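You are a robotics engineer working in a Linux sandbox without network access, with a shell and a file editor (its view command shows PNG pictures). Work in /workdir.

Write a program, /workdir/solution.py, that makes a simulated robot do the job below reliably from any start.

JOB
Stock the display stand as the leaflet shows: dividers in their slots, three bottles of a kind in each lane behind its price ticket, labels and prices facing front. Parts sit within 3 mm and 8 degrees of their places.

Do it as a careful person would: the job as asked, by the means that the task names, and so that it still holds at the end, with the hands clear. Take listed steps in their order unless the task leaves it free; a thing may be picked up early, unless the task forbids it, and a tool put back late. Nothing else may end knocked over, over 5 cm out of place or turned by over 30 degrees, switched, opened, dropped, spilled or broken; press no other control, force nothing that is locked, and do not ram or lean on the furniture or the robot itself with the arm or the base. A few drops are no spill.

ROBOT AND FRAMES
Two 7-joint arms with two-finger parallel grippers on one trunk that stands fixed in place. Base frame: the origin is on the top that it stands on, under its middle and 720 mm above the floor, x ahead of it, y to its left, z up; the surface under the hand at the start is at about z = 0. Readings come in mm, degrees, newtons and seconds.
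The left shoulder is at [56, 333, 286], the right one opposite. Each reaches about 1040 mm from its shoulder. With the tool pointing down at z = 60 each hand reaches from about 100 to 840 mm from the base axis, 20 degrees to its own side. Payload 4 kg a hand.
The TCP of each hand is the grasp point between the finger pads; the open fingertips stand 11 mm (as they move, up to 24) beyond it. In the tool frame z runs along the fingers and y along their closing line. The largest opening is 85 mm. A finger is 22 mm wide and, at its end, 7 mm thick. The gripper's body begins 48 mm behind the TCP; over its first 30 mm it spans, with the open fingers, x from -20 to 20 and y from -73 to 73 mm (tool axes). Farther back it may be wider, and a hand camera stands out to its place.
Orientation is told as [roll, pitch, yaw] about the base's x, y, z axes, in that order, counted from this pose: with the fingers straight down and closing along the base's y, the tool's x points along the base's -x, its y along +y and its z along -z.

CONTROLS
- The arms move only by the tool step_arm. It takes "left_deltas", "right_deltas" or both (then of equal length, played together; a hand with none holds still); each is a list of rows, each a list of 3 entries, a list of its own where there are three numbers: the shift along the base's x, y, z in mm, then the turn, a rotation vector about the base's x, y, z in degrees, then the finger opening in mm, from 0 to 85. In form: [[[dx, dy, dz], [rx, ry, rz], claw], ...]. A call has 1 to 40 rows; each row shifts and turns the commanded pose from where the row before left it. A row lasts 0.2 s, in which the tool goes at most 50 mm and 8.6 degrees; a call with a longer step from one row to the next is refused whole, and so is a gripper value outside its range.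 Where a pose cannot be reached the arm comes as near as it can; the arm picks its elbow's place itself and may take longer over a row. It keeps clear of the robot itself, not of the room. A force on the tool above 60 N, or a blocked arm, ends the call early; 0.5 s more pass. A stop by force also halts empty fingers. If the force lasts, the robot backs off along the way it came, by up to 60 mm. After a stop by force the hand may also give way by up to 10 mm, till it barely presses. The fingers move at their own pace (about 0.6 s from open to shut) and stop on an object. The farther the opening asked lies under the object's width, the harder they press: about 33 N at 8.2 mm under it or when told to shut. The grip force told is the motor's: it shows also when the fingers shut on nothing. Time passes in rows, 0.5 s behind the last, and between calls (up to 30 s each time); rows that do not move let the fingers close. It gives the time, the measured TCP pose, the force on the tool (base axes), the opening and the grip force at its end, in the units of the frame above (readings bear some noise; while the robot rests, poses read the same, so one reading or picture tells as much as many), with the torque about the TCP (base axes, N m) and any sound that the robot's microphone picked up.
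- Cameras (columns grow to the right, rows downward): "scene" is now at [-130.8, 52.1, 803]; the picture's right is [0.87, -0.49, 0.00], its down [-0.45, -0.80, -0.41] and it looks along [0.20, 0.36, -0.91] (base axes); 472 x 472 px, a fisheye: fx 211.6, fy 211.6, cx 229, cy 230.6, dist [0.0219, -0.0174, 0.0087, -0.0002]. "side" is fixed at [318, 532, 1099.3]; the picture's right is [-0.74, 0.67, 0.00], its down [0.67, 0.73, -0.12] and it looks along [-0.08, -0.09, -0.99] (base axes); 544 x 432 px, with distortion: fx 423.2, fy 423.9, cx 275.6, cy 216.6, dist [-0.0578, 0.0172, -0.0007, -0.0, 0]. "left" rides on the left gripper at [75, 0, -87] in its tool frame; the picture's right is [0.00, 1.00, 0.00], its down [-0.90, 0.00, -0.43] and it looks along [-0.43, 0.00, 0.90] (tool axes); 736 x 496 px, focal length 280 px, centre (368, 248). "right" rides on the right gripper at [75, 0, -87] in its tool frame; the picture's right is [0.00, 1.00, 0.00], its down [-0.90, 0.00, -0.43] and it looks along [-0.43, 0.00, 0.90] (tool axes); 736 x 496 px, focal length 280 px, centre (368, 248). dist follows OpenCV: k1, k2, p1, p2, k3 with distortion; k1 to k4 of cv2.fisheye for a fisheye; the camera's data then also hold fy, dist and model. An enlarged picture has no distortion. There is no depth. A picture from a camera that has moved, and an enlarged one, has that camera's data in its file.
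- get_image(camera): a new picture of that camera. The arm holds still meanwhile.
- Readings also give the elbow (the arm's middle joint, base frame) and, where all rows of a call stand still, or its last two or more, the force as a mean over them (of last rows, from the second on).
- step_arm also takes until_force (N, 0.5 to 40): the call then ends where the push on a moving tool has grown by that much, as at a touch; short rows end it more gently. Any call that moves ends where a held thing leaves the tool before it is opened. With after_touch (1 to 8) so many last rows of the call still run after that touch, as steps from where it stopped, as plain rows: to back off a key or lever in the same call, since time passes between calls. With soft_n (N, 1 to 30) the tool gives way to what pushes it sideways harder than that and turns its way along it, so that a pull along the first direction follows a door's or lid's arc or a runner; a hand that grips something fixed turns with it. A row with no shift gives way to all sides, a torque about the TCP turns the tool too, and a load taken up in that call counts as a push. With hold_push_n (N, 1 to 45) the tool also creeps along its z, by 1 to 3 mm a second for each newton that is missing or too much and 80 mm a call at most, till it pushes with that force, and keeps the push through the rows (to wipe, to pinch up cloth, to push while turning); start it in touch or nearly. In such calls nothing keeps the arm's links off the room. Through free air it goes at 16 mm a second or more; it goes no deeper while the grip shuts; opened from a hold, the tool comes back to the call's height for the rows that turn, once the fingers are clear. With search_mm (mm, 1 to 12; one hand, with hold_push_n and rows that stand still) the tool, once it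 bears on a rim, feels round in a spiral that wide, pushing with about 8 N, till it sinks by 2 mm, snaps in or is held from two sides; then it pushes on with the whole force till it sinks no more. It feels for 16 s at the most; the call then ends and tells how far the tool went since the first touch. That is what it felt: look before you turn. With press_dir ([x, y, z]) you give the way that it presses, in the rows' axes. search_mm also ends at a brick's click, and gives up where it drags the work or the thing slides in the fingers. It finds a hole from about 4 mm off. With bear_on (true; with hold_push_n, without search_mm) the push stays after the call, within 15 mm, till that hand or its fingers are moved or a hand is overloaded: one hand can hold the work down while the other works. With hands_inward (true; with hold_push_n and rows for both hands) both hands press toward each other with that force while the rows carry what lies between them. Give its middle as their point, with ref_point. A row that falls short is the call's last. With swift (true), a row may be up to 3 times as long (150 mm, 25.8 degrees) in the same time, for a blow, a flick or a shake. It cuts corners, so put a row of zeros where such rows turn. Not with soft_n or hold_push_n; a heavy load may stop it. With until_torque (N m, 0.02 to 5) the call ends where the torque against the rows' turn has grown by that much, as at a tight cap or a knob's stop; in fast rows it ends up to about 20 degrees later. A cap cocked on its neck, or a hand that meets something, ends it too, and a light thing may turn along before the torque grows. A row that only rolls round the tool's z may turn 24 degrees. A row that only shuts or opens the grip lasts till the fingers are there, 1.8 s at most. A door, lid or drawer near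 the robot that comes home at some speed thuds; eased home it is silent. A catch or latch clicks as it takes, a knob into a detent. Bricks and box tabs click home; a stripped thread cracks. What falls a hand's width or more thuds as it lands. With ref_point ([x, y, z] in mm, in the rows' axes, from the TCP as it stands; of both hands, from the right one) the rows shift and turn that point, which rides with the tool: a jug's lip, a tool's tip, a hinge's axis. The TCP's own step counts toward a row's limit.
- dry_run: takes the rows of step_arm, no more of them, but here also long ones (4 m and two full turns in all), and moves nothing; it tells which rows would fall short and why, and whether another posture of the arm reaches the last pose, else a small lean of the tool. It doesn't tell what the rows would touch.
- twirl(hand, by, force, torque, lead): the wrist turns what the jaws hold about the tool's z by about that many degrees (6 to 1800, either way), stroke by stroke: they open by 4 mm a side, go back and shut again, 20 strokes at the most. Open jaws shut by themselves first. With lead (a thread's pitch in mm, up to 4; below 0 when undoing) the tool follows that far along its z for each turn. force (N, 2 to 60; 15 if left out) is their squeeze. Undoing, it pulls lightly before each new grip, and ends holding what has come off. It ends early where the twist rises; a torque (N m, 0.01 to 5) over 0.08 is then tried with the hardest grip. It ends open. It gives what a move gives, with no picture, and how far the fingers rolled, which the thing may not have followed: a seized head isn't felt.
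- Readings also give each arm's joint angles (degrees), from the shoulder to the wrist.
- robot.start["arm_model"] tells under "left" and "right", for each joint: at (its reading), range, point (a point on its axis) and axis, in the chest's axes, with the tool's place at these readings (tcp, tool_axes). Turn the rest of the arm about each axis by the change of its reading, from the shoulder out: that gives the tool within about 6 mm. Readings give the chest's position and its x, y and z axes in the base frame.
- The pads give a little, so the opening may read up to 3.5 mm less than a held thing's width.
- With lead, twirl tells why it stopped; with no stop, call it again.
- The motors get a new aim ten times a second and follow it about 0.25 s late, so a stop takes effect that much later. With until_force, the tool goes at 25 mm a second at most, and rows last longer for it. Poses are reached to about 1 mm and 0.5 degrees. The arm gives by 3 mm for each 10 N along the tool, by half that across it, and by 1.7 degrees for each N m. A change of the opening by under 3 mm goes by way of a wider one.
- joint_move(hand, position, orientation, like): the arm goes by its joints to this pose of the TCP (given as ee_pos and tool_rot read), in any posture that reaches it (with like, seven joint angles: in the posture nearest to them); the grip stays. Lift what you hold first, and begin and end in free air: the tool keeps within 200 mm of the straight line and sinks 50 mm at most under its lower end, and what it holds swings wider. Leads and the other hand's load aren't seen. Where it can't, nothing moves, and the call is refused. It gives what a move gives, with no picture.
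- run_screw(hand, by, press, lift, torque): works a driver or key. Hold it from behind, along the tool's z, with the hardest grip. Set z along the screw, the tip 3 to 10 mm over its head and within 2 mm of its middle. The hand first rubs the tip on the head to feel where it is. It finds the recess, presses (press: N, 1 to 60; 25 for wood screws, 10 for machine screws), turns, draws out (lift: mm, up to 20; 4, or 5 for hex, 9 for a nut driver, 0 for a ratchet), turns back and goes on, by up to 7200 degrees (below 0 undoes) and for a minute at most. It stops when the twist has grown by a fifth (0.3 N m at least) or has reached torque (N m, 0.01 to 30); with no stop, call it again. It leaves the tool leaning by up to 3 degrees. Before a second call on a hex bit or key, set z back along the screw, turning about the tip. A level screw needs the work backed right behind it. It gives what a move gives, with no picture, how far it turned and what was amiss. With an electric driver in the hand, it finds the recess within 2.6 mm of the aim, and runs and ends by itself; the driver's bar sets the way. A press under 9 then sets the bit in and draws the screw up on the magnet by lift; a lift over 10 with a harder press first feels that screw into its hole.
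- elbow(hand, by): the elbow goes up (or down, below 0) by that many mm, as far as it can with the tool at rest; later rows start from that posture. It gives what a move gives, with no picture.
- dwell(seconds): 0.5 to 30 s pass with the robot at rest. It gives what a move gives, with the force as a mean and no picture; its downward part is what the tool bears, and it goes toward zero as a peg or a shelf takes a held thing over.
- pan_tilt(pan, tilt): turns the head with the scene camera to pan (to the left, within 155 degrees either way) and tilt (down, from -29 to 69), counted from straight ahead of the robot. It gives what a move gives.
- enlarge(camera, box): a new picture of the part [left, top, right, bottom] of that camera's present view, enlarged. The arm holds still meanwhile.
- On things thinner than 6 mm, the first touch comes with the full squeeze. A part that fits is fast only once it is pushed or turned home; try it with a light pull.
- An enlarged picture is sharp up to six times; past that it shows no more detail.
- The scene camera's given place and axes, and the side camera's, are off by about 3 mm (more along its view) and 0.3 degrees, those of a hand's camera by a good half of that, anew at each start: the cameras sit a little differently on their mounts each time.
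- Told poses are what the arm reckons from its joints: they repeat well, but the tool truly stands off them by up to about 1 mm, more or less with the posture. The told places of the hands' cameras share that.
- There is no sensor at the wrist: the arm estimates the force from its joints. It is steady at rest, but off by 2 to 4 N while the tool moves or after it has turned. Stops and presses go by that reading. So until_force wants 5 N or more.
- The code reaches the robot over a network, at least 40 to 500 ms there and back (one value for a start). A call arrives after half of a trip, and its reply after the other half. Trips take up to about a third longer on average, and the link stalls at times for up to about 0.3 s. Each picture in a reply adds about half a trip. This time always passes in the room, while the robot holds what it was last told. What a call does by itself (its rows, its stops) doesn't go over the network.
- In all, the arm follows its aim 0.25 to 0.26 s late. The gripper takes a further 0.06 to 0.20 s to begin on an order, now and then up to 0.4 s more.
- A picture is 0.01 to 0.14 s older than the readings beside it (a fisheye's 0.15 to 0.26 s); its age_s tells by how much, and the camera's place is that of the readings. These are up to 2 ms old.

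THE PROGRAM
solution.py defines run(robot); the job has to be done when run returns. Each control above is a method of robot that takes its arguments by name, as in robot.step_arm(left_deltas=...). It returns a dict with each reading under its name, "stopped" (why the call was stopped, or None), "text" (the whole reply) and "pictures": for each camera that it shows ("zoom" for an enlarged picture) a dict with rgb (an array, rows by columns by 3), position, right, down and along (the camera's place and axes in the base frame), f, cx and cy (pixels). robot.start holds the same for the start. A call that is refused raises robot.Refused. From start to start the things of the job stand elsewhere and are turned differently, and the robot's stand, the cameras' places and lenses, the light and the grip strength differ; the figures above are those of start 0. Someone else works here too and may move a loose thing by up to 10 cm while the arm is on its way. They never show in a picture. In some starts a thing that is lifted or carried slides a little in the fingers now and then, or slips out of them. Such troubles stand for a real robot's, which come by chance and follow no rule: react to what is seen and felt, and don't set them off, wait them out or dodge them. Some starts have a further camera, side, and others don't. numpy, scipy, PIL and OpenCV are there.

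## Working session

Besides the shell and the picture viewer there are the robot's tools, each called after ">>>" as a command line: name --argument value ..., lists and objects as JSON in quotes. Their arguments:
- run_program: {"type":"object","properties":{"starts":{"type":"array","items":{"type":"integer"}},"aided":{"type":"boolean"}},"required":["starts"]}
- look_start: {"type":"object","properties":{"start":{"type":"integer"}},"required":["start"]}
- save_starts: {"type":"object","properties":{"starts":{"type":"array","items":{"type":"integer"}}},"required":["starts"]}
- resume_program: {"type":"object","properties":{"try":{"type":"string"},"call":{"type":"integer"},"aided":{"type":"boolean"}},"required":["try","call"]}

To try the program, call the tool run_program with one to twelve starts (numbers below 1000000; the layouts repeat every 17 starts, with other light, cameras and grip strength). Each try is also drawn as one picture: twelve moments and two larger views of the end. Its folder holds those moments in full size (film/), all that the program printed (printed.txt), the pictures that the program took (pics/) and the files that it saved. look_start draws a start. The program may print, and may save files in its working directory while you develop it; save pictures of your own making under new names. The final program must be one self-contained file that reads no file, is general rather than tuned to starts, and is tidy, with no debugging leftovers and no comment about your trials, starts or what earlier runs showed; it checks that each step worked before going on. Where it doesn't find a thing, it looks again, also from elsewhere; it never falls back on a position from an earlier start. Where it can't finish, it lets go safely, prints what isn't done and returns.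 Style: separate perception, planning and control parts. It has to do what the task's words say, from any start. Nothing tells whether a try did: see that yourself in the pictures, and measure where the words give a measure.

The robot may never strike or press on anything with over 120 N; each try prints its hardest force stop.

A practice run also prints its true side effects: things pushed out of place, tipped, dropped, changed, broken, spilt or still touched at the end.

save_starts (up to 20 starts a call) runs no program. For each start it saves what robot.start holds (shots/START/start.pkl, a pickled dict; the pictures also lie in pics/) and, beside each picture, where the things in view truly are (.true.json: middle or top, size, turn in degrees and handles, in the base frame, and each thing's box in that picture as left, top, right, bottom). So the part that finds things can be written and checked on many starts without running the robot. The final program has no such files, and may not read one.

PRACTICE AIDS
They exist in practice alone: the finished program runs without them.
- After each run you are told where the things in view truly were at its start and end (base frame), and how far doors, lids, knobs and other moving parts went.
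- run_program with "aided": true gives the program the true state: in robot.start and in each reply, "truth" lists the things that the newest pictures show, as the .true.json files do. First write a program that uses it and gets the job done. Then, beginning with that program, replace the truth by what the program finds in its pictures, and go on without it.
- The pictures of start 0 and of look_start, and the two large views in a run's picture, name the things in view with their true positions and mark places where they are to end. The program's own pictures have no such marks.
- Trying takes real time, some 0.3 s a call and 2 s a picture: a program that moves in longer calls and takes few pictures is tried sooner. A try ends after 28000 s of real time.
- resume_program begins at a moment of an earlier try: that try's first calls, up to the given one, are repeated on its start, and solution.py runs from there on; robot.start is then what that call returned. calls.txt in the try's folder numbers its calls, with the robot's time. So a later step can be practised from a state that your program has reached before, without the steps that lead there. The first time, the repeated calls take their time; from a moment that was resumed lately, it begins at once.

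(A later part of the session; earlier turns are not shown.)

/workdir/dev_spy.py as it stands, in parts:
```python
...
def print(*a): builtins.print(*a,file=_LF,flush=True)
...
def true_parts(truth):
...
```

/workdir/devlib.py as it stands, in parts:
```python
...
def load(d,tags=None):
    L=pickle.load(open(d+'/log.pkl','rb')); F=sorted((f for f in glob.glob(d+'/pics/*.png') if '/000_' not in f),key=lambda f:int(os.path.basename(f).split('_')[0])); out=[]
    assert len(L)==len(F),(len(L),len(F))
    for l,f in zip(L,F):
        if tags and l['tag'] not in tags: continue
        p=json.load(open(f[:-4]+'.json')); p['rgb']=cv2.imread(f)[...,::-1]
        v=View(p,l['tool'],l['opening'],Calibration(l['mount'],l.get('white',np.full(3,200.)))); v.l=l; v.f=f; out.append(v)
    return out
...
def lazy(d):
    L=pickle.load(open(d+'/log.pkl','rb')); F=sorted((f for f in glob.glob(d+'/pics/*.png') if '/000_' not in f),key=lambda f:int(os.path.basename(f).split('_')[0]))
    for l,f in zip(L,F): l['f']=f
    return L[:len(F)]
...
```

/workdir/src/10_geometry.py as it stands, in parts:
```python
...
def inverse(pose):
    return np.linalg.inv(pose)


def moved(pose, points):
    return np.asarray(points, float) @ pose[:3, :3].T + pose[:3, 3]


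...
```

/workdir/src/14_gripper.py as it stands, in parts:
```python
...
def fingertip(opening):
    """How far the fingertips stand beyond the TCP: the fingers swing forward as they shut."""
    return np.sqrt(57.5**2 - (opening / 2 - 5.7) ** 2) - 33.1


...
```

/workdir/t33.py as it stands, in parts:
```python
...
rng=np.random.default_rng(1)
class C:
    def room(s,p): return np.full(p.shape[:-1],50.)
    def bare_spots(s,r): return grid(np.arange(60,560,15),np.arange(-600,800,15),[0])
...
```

```bash
cd /workdir; grep -v '^   [!j]' $(ls -d runs/* | tail -1)/log.txt | cut -c1-150
```

```text
survey [39 774s cpu1]
INSPECT [48 804s cpu19] True 0.0/0 0.0/0 0.0/0 0.0/0 0.0/0 0.0/0 0.0/0 - - - - - - - - - 
   true 0.3/0 1.4/0 1.1/0 1.9/0 0.8/0 1.1/0 0.7/0 - - - - - - - - -
surveyed [48 804s cpu45] ['iron bottle'] 
      TRUE sealed iron bottle [266.0, 27.0, 40.0] tilt 90
survey [73 893s cpu45]
INSPECT [83 937s cpu74] True 0.0/0 0.0/0 0.0/0 0.0/0 0.0/0 0.0/0 0.0/0 - - - - - - - - - 
   true 0.3/0 1.4/0 1.1/0 1.9/0 0.8/0 1.1/0 0.7/0 - - - - - - - - -
surveyed [83 937s cpu115] [] 
      iron bottle [265.  27.  40.] terr [-0.5 -0.1  0. ] yaw 1 tilt 90/90 
      TRUE sealed iron bottle [266.0, 27.0, 40.0] tilt 90
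== [83 937s cpu115] iron bottle 7
   can_take True right iron bottle [265.  27.  40.] g642 w44/48 lean90 regrasp twist 18.2
   measure True iron bottle 1 [-0.5 -0.5  0. ] sup 0.89 terr [-1.  -0.6  0. ] yaw 0 tilt 90/90
   measure True iron bottle 2 [ 0.3 -0.1  0. ] sup 0.86 terr [-0.7 -0.7  0. ] yaw 0 tilt 90/90
   can_take True right iron bottle [265.  26.  40.] g642 w44/48 lean90 regrasp twist 7.3
   measure True iron bottle 3 [ 0.1 -0.   0. ] sup 0.87 terr [-0.7 -0.7  0. ] yaw 1 tilt 90/90
Setback: the right hand did not get hold of the iron bottle
survey [135 1065s cpu118]
INSPECT [144 1096s cpu135] True 0.0/0 0.0/0 0.0/0 0.0/0 0.0/0 0.0/0 0.0/0 - - - - - - - - - 
   true 0.3/0 1.1/0 1.1/0 1.9/0 0.8/0 1.1/0 0.7/0 - - - - - - - - -
surveyed [144 1096s cpu161] [] 
      iron bottle [268.  14.  40.] terr [ 0.2 -0.8  0. ] yaw -0 tilt 90/90 
      TRUE sealed iron bottle [268.0, 15.0, 40.0] tilt 90
== [144 1096s cpu161] iron bottle 7
   can_take True left iron bottle [268.  14.  40.] g642 w44/48 lean90 regrasp twist 3.1
   measure True iron bottle 1 [0.6 0.9 0. ] sup 0.94 terr [0.9 0.1 0. ] yaw 0 tilt 90/90
   measure True iron bottle 2 [-0.1  0.2  0. ] sup 0.76 terr [0.8 0.3 0. ] yaw -0 tilt 90/90
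   can_take True left iron bottle [269.  15.  40.] g642 w44/48 lean90 regrasp twist 26.0
   measure True iron bottle 3 [-0.1  0.2  0. ] sup 0.75 terr [0.7 0.5 0. ] yaw -0 tilt 90/90
Setback: the left hand did not get hold of the iron bottle
Not done: iron bottle, lutein bottle, fish oil bottle, iron bottle, lutein bottle, fish oil bottle, iron bottle, lutein bottle, fish oil bottle.
END [164 1163s cpu163]
```

```bash
cd /workdir && sed -i 's/^class C:/class C:\n    wall=block((720,900),(-900,900),(0,900))/' t33.py; cat > t41.py <<'E'
exec(open('devlib.py').read())
C=pickle.load(open('runs/017_start14/calls.pkl','rb')); L=lazy('runs/017_start14'); S=true_parts(L[-1]['truth'])[0]
for i,(k,kw,r) in enumerate(C):
  for s in('left','right'):
    if k=='step_arm' and s+'_deltas' in kw and r[s+'_ee_pos'][2]<110: print(i+1,s,moved(inverse(S),r[s+'_ee_pos'])-Z*fingertip(r[s+'_width']),r[s+'_tool_rot'],r[s+'_width'],kw[s+'_deltas'][0][2],r[s+'_contact_force'])
print([moved(inverse(S),l['stand'][:3,3]) for l in L if l['tag']=='take'])
E
python3 t41.py
```

```text
95 right [-82.57  -8.82  82.49] [0.2, 0.2, 6.6] 48.0 47.5 [1.4, -1.9, 0.3]
96 right [-79.32  -8.46  55.73] [-0.2, -0.3, 6.6] 48.8 47.5 [1.3, 0.5, 0.4]
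97 right [-80.56  -8.83  56.13] [-0.5, -0.2, 6.6] 48.8 47.5 [0.6, -2.3, 1.9]
98 right [-86.85  -7.36  64.08] [1.0, -0.5, 6.6] 0.0 0.0 [-2.4, 1.7, 22.0]
99 right [-87.16  -7.53  66.26] [1.0, -0.5, 6.6] 47.2 47.5 [-0.6, -0.4, 0.5]
158 left [-53.6   -6.73  81.76] [0.1, 0.0, 5.8] 47.2 47.5 [0.4, 2.2, 0.6]
159 left [-55.04  -7.09  57.56] [0.2, 0.0, 5.8] 47.2 47.5 [0.4, 1.1, 0.8]
160 left [-54.8   -6.71  57.62] [0.0, 0.1, 5.9] 47.6 47.5 [-0.5, 1.3, 1.3]
161 left [-54.29  -6.66  58.81] [-0.1, 0.1, 5.9] 53.6 53.6 [-0.8, -0.2, 0.1]
[array([0.77, 0.16, 0.  ]), array([0.52, 0.05, 0.  ])]
```

```bash
cd /workdir && wc -l src/*.py && cat build.sh
```

```text
    16 src/00_head.py
    79 src/10_geometry.py
   163 src/12_solids.py
    22 src/14_gripper.py
   148 src/16_parts.py
   239 src/20_view.py
    53 src/22_label.py
    98 src/24_spot.py
   478 src/26_scene.py
    96 src/30_kinematics.py
   152 src/32_grasps.py
   185 src/34_planner.py
   116 src/40_control.py
   241 src/42_hands.py
   187 src/50_job.py
  2273 total
#!/bin/bash
cat /workdir/src/*.py "$@" > /workdir/solution.py; python3 -m py_compile /workdir/solution.py
```

```bash
cd /workdir && cat src/00_head.py src/10_geometry.py src/12_solids.py src/14_gripper.py src/16_parts.py
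```

```text
"""Stocks the supplement display stand: dividers, price tickets, then the bottles row by row.

Lengths are in mm and angles in degrees. Poses are 4 x 4 matrices in the robot's base frame.
The file has five parts: geometry, perception, planning, control and the job itself.
"""
import collections
import copy
import functools
import itertools
from dataclasses import dataclass

import cv2
import numpy as np
from scipy import ndimage, optimize
from scipy.spatial.transform import Rotation

# ======================================================================================
# Geometry: poses and the shapes of the things
# ======================================================================================

X, Y, Z = np.eye(3)
TOOL_DOWN = np.diag([-1.0, 1.0, -1.0, 1.0])


def shift(x=0.0, y=0.0, z=0.0):
    pose = np.eye(4)
    pose[:3, 3] = x, y, z
    return pose


def turn(rotation_vector):
    pose = np.eye(4)
    pose[:3, :3] = cv2.Rodrigues(np.radians(np.asarray(rotation_vector, float)))[0]
    return pose


def upright(x, y, z, yaw):
    return shift(x, y, z) @ turn(Z * yaw)


def inverse(pose):
    return np.linalg.inv(pose)


def moved(pose, points):
    return np.asarray(points, float) @ pose[:3, :3].T + pose[:3, 3]


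def moved_by_each(poses, points):
    return points @ poses[:, :3, :3].transpose(0, 2, 1) + poses[:, None, :3, 3]


def raised(pose, height):
    return shift(z=max(0.0, height - pose[2, 3])) @ pose


def turn_between(first, second):
    """Rotation vector, in base axes, that takes the first pose's axes to the second's."""
    return Rotation.from_matrix(second[:3, :3] @ first[:3, :3].T).as_rotvec(degrees=True)


def gap(first, second):
    return float(np.linalg.norm(first[:3, 3] - second[:3, 3]))


def unit(vectors):
    return vectors / (np.linalg.norm(vectors, axis=-1, keepdims=True) + 1e-12)


def dot(first, second):
    return (first * second).sum(-1)


def heading(vector):
    return np.degrees(np.arctan2(vector[..., 1], vector[..., 0]))


def angle_between(first, second):
    return np.degrees(np.arccos(np.clip(dot(unit(first), unit(second)), -1, 1)))


def angle_about(axis, first, second):
    """Signed angle from the first vector to the second, seen along a unit axis."""
    along = dot(first, second) - dot(first, axis) * dot(second, axis)
    return np.degrees(np.arctan2(dot(np.cross(first, second), axis), along))


def grid(xs, ys, zs):
    return np.stack(np.meshgrid(xs, ys, zs, indexing="ij"), -1).reshape(-1, 3).astype(float)


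def wrapped(angle, period=360):
    return (angle + period / 2) % period - period / 2


class Prism:
    """A convex solid: an anticlockwise outline in the xy plane of a pose, drawn out along its z."""

    def __init__(self, outline, low, high, pose=np.eye(4)):
        self.outline, self.low, self.high, self.pose = np.array(outline, float), low, high, pose
        sides = np.roll(self.outline, -1, axis=0) - self.outline
        normals = unit(np.column_stack([sides[:, 1], -sides[:, 0], np.zeros(len(sides))]))
        self.normals = np.vstack([normals, Z, -Z]) @ pose[:3, :3].T
        self.offsets = np.r_[dot(normals[:, :2], self.outline), high, -low] + self.normals @ pose[:3, 3]
        self.ends = [moved(pose, np.column_stack([self.outline, np.full(len(sides), z)])) for z in (low, high)]
        self.corners = np.vstack(self.ends)
        self.middle = self.corners.mean(0)
        self.radius = np.linalg.norm(self.corners - self.middle, axis=1).max()

    def at(self, pose):
        return Prism(self.outline, self.low, self.high, pose @ self.pose)

    def distance(self, points):
        """A lower bound of the distance to the solid; below 0 inside it."""
        return (points @ self.normals.T - self.offsets).max(-1)

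    def hides(self, eye, points, margin=0.0):
        """Whether the solid, grown by a margin, stands between the eye and each point."""
        room = self.offsets + margin - self.normals @ eye
        rate = (points - eye) @ self.normals.T + 1e-9
        enter = np.where(rate < 0, room / rate, 0).max(-1)
        leave = np.where(rate > 0, room / rate, 1).min(-1)
        return np.maximum(enter, 0) < np.minimum(leave, 1)

    def outline_points(self):
        return np.vstack([self.ends[0] + share * (self.ends[1] - self.ends[0]) for share in np.linspace(0, 1, 12)])

    def edge_points(self, spacing):
        """Points along all edges, and the edges' directions there."""
        lines = list(zip(*self.ends))
        for end in self.ends:
            lines += zip(end, np.roll(end, -1, axis=0))
        return points_along(lines, spacing)


def points_along(lines, spacing):
    points, directions = [], []
    for start, stop in np.asarray(lines, float):
        count = int(np.linalg.norm(stop - start) / spacing + 1.37)
        points.append(start + np.outer((np.arange(count) + 0.5) / count, stop - start))
        directions.append(np.tile(unit(stop - start), (count, 1)))
    return np.vstack(points), np.vstack(directions)


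def block(xs, ys, zs):
    return Prism([(xs[0], ys[0]), (xs[1], ys[0]), (xs[1], ys[1]), (xs[0], ys[1])], *zs)


def cylinder(radius, low, high):
    angles = np.linspace(0, 2 * np.pi, 20, endpoint=False)
    return Prism(radius * np.column_stack([np.cos(angles), np.sin(angles)]), low, high)


def along_x(outline_yz, xs):
    return Prism(outline_yz, *xs, turn(unit(X + Y + Z) * 120))


def along_y(outline_xz, ys):
    return Prism(outline_xz, -ys[1], -ys[0], turn(X * 90))


def bevelled(start, stop, low, high, bevel, at_start=True, at_stop=True):
    """The outline of a rectangle whose upper corners are cut off by a bevel (width, depth)."""
    width, depth = bevel
    last = [(stop, high - depth), (stop - width, high)] if at_stop else [(stop, high)]
    first = [(start + width, high), (start, high - depth)] if at_start else [(start, high)]
    return [(start, low), (stop, low)] + last + first


def hidden(solids, eye, points, margin=0.0):
    """Whether any of the solids stands between the eye and each point."""
    result, rays = np.zeros(len(points), bool), unit(points - eye)
    for solid in solids:
        towards = solid.middle - eye
        near = towards @ towards - (rays @ towards) ** 2 < (solid.radius + 3) ** 2
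        if near.any():
            result[near] |= solid.hides(eye, points[near], margin)
    return result


class Shape:
    """A rigid thing made of prisms, with the edges that a camera can see of it."""

    def __init__(self, solids, spacing=3.0, lowest_edge=-np.inf):
        self.solids = solids
        self.corners = np.vstack([solid.corners for solid in solids])
        edges = []
        for solid in solids:
            points, directions = solid.edge_points(spacing)
            free = points[:, 2] > lowest_edge
            for other in solids:
                free &= (other is solid) | (other.distance(points) > 0.2)
            edges.append(np.hstack([points, directions])[free])
        self._edges = np.vstack(edges)

    def edges(self, eye):
        """Rows of point and direction for the edges in sight of an eye, all in the thing's frame."""
        return self._edges[~hidden(self.solids, eye, self._edges[:, :3], -0.03)]

    def at(self, pose):
        return [solid.at(pose) for solid in self.solids]

    def skin(self):
        """Points all over the thing."""
        return np.vstack([self.corners] + [solid.edge_points(15)[0] for solid in self.solids])

    def core(self):
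        """Points well inside the thing."""
        return self._within_box(grid(np.linspace(0.2, 0.8, 9), (0.2, 0.8), (0.2, 0.5, 0.8)))

    def extent(self):
        """Points all through the box round the thing."""
        return self._within_box(grid(np.linspace(0, 1, 7), np.linspace(0, 1, 4), (0.2, 1)))

    def _within_box(self, shares):
        return self.corners.min(0) + np.ptp(self.corners, axis=0) * shares


class BottleShape(Shape):
    """A round bottle: its edges are rings, and outlines that depend on where the eye is."""

    def __init__(self, radius, label, shoulder, cap_radius, cap):
        self.radius, self.label, self.cap_radius, self.cap, self.height = radius, label, cap_radius, cap, cap[1]
        super().__init__([cylinder(radius, 0, shoulder), cylinder(cap_radius, shoulder, self.height)], spacing=200)
        angles = np.linspace(0, 2 * np.pi, 90, endpoint=False)
        outward = np.column_stack([np.cos(angles), np.sin(angles), 0 * angles])
        rings = [(cap_radius, self.height), (radius, label[0]), (radius, label[1])]
        self._edges = np.vstack([np.hstack([r * outward + z * Z, np.cross(Z, outward)]) for r, z in rings])

    def edges(self, eye):
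        edges, lines = [super().edges(eye)], []
        for radius, heights in ((self.radius, self.label), (self.cap_radius, self.cap)):
            if np.hypot(*eye[:2]) > radius + 3:
                aside = np.degrees(np.arccos(radius / np.hypot(*eye[:2])))
                ends = [(radius, 0, z) for z in heights]
                lines += [moved(turn(Z * (heading(eye) + angle)), ends) for angle in (-aside, aside)]
        if lines:
            edges.append(np.hstack(points_along(lines, 1.5)))
        return np.vstack(edges)


class PlateShape(Shape):
    """A thin plate standing in its xz plane. Its edges are rounded, so only its outline is sharp."""

    def __init__(self, length, thickness, height, rounding):
        self.length, self.thickness, self.height = length, thickness, height
        outline = bevelled(-thickness / 2, thickness / 2, 0, height, (rounding, rounding))
        super().__init__([along_x(outline, (-length / 2, length / 2))], spacing=1.0)

    def edges(self, eye):
        edges = super().edges(eye)
        return edges[self.solids[0].distance(edges[:, :3] + 0.2 * unit(edges[:, :3] - eye)) > 0]


TABLE = block((-2000, 2000), (-2000, 2000), (-50, 0))
MAST = block((-150, 35), (-40, 40), (0, 900))
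CAMERA = np.array([75.0, 0.0, -87.0])
WIDE_OPEN = 85.0


def fingertip(opening):
    """How far the fingertips stand beyond the TCP: the fingers swing forward as they shut."""
    return np.sqrt(57.5**2 - (opening / 2 - 5.7) ** 2) - 33.1


def gripper_solids(opening):
    """The palm, finger links and fingers in the tool frame."""
    half, tip = opening / 2, fingertip(opening)
    knuckle = -63.5 - 24 * opening / 85
    finger = [(half, tip), (half, tip - 38), (half + 16, tip - 38), (half + 13, tip - 14), (half + 7.5, tip)]
    links = np.float32([(half + 3, tip - 38), (half + 16, tip - 38), (half + 31, tip - 48), (half + 2, tip - 48),
                        (8, -75), (62 + opening / 14, knuckle + 3), (62 + opening / 14, knuckle - 6), (30, -92)])
    side = [along_x(finger, (-11, 11)), along_x(cv2.convexHull(links)[:, 0], (-18, 18))]
    return [block((-31, 31), (-42, 42), (-92, -64))] + side + [solid.at(turn(Z * 180)) for solid in side]


# The stand's frame: x to the right and y to the back as a customer sees it, z up from the table.
# A part's frame has its origin under its middle, and the stand's axes once it is in its place.
STAND_FLOOR = 14.0
STAND_MIDDLE = 3.5
SLOTS = (-102.0, -34.0, 34.0, 102.0)
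LANES = (-68.0, 0.0, 68.0)
CHANNEL = -95.95
HOLDER_FLOOR = 8.0


def stand_shape():
    def between(centres, half_gap, top):
        xs = [-116] + [x + side * half_gap for x in centres for side in (-1, 1)] + [116]
        return [bevelled(a, b, STAND_FLOOR, top, (1.5, 1.5), a > -116, b < 116) for a, b in zip(xs[::2], xs[1::2])]

    across = (-116, 116)
    solids = [block(across, (-101.5, 101.5), (0, STAND_FLOOR)), block(across, (98.7, 101.5), (STAND_FLOOR, 74)),
              along_x(bevelled(-101.5, -97.5, STAND_FLOOR, 23.2, (1.5, 1.5), at_start=False), across),
              along_x(bevelled(-94.4, -91.7, STAND_FLOOR, 23.2, (1.25, 1.5), at_stop=False), across)]
    solids += [along_y(outline, ys) for outline in between(SLOTS, 2.4, 32.2) for ys in ((-91.7, -82.8), (89.4, 98.7))]
    solids += [along_y(outline, (-97.5, -94.4)) for outline in between(LANES, 30.75, 23.2)]
    return Shape(solids, spacing=2.0, lowest_edge=0.5)


STAND = stand_shape()


DIVIDER = PlateShape(189.0, 4.0, 44.0, 0.6)
TICKET = PlateShape(60.0, 2.2, 42.0, 0.3)


# A paint is a list of the colours that a surface shows in light and in shade, as shares of white.
WHITE = ((1.0, 1.0, 1.0), (1.25, 1.25, 1.25))
ORANGE = ((0.85, 0.53, 0.28), (0.98, 0.74, 0.58), (0.5, 0.35, 0.17))
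SLATE = ((0.12, 0.13, 0.13), (0.2, 0.22, 0.24), (0.33, 0.37, 0.43))
YELLOW = ((0.5, 0.5, 0.12), (1.0, 0.98, 0.25))
RED = ((0.3, 0.17, 0.12), (0.58, 0.3, 0.23))
PURPLE = ((0.23, 0.16, 0.26), (0.45, 0.3, 0.58))
TEAL = ((0.17, 0.26, 0.25), (0.17, 0.35, 0.36), (0.2, 0.55, 0.58))
WOOD = ((0.63, 0.5, 0.37), (0.42, 0.32, 0.23))
SILVER = ((0.4, 0.45, 0.44), (0.8, 0.82, 0.82))


@dataclass(eq=False)
class Product:
    """A kind of bottle. The print on its label is a list of patches: from and to in degrees round
    the bottle from its front, from and to in height, and how much lighter than the label's ground."""
    name: str
    bottle: BottleShape
    pitch: float
    ticket_paint: tuple
    cap_paint: tuple
    label_paint: tuple
    print: list


IRON = Product("iron", BottleShape(26.0, (3.2, 77.0), 83, 23.0, (90, 113.0)), 53.7, RED, WHITE, RED, [
    (-27.5, 27.5, 49.5, 71.8, 1), (-16, 16, 54, 64, 0.7), (-27, 27, 37.3, 44.5, 0.55), (-45, 45, 26, 33.3, 0.5),
    (-27.5, 27.5, 18, 22, 0.25), (-32, 32, 6.8, 11.7, 0.45), (-63.5, -56, 0, 80, 0.4), (56, 63.5, 0, 80, 0.4),
    (-176, -69, 18, 46.5, 0.08), (84, 176, 7, 46.5, 0.08), (-177, -117.5, 6.5, 16.5, 1), (-174, -121, 9.5, 13.7, 0.7),
    (133.5, 178.5, 6.5, 27.5, 1), (137, 175, 11, 25.8, 0.65)])
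LUTEIN = Product("lutein", BottleShape(25.5, (5.6, 68.1), 74, 20.6, (84, 101.0)), 52.7, PURPLE, ORANGE, SILVER, [
    (-29, 30, 53.3, 63, -0.75), (-42, 42, 43.3, 49.5, -0.35), (-39, 40, 36.4, 38.7, -0.8), (-32, 33, 33.2, 35.2, -0.8),
    (-25, 26, 30, 31.7, -0.8), (-18, 19, 26.8, 28.3, -0.8), (-11, 12, 23.7, 25, -0.8), (-24, 24, 16, 19.8, -0.2),
    (-27, 28, 8.8, 13, -0.45), (-176, -138, 30.5, 58.5, -0.13), (-133, -74, 31, 58.5, -0.15), (85, 127, 21, 58.5, -0.13),
    (134, 176, 42, 58.5, -0.13), (-177, -118, 20.5, 28.5, 0.2), (-174, -120, 22.7, 26.6, -0.35),
    (133.5, 178.5, 20.5, 40.3, 0.25), (137, 175, 25, 38.7, -0.45)])
FISH_OIL = Product("fish oil", BottleShape(27.3, (9.1, 58.7), 66, 19.7, (80, 94.0)), 56.6, TEAL, WHITE, TEAL, [
    (-39, 39, 47, 53, 0.45), (-40, 40, 35.5, 42, 0.5), (-25, 28, 20.3, 24, 0.25),
    *[(middle - 8.5, middle + 8.5, 26.7, 31.3, 0.7) for middle in (-41, -20.5, 0, 20.5, 41)],
    (-176, -72, 22, 53.5, -0.06), (85, 176, 16, 53.5, -0.06), (-25, 26, 12, 16, -0.1),
    (-176.5, -118, 14, 20.5, 1), (-174, -120, 15.3, 19.3, 0.65), (133.5, 178.5, 14, 34.7, 1), (137, 175, 18.6, 33, 0.45)])
PRODUCTS = (IRON, LUTEIN, FISH_OIL)


@dataclass(eq=False)
class Part:
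    """A divider, ticket or bottle, or the place of one. clarity tells how well a bottle's label was read."""
    shape: Shape
    product: Product
    pose: np.ndarray
    clarity: float = 0.0

    @property
    def is_bottle(self):
        return isinstance(self.shape, BottleShape)

    @property
    def name(self):
        return f"{self.product.name} {'bottle' if self.is_bottle else 'ticket'}" if self.product else "divider"

    @property
    def middle(self):
        return moved(self.pose, Z * self.shape.height / 2)

    @property
    def solids(self):
        return self.shape.at(self.pose)

    @property
    def tilt(self):
        return angle_between(self.pose[:3, 2], Z)

    @property
    def stands(self):
        return self.tilt < 2.5

    @property
    def twins(self):
        """The upright poses in which the part looks the same."""
        return [self.pose, self.pose @ turn(Z * 180)] if self.shape is DIVIDER else [self.pose]

    def at(self, pose):
        return Part(self.shape, self.product, pose, self.clarity)

    def flipped(self, axis):
        """The part's pose after half a turn about one of its axes through its middle."""
        return self.pose @ shift(z=self.shape.height / 2) @ turn(axis * 180) @ shift(z=-self.shape.height / 2)

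    def is_like(self, other):
        return self.shape is other.shape and self.product is other.product

    def overlaps(self, other):
        points = moved(inverse(other.pose) @ self.pose, self.shape.core)
        return min(solid.distance(points).min() for solid in other.shape.solids) < (0 if self.is_bottle or other.is_bottle else 5)

    def miss(self, place):
        """How many mm and degrees the part is off a place."""
        angle = min(np.linalg.norm(turn_between(self.pose, pose)) for pose in place.twins)
        return np.linalg.norm(self.middle - place.middle), angle


def lying(shape, up=Y):
    """The pose of a part that lies on the table over the origin, with the side toward one of its directions up."""
    if isinstance(shape, BottleShape):
        return shift(z=shape.radius) @ turn(X * 90) @ upright(0, 0, -shape.height / 2, 90 - heading(up))
    return shift(z=shape.thickness / 2) @ turn(X * np.copysign(90, up[1])) @ shift(z=-shape.height / 2)


def leaflet_places(products):
    """The parts' places in the stand's frame, in the leaflet's order, for the lanes' products."""
    lanes = list(zip(LANES, products))
    return ([Part(DIVIDER, None, upright(x, STAND_MIDDLE, STAND_FLOOR, 90)) for x in SLOTS]
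            + [Part(TICKET, product, shift(x, CHANNEL, STAND_FLOOR)) for x, product in lanes]
            + [Part(product.bottle, product, shift(x, STAND_MIDDLE + row * product.pitch, STAND_FLOOR))
               for row in (1, 0, -1) for x, product in lanes])
```

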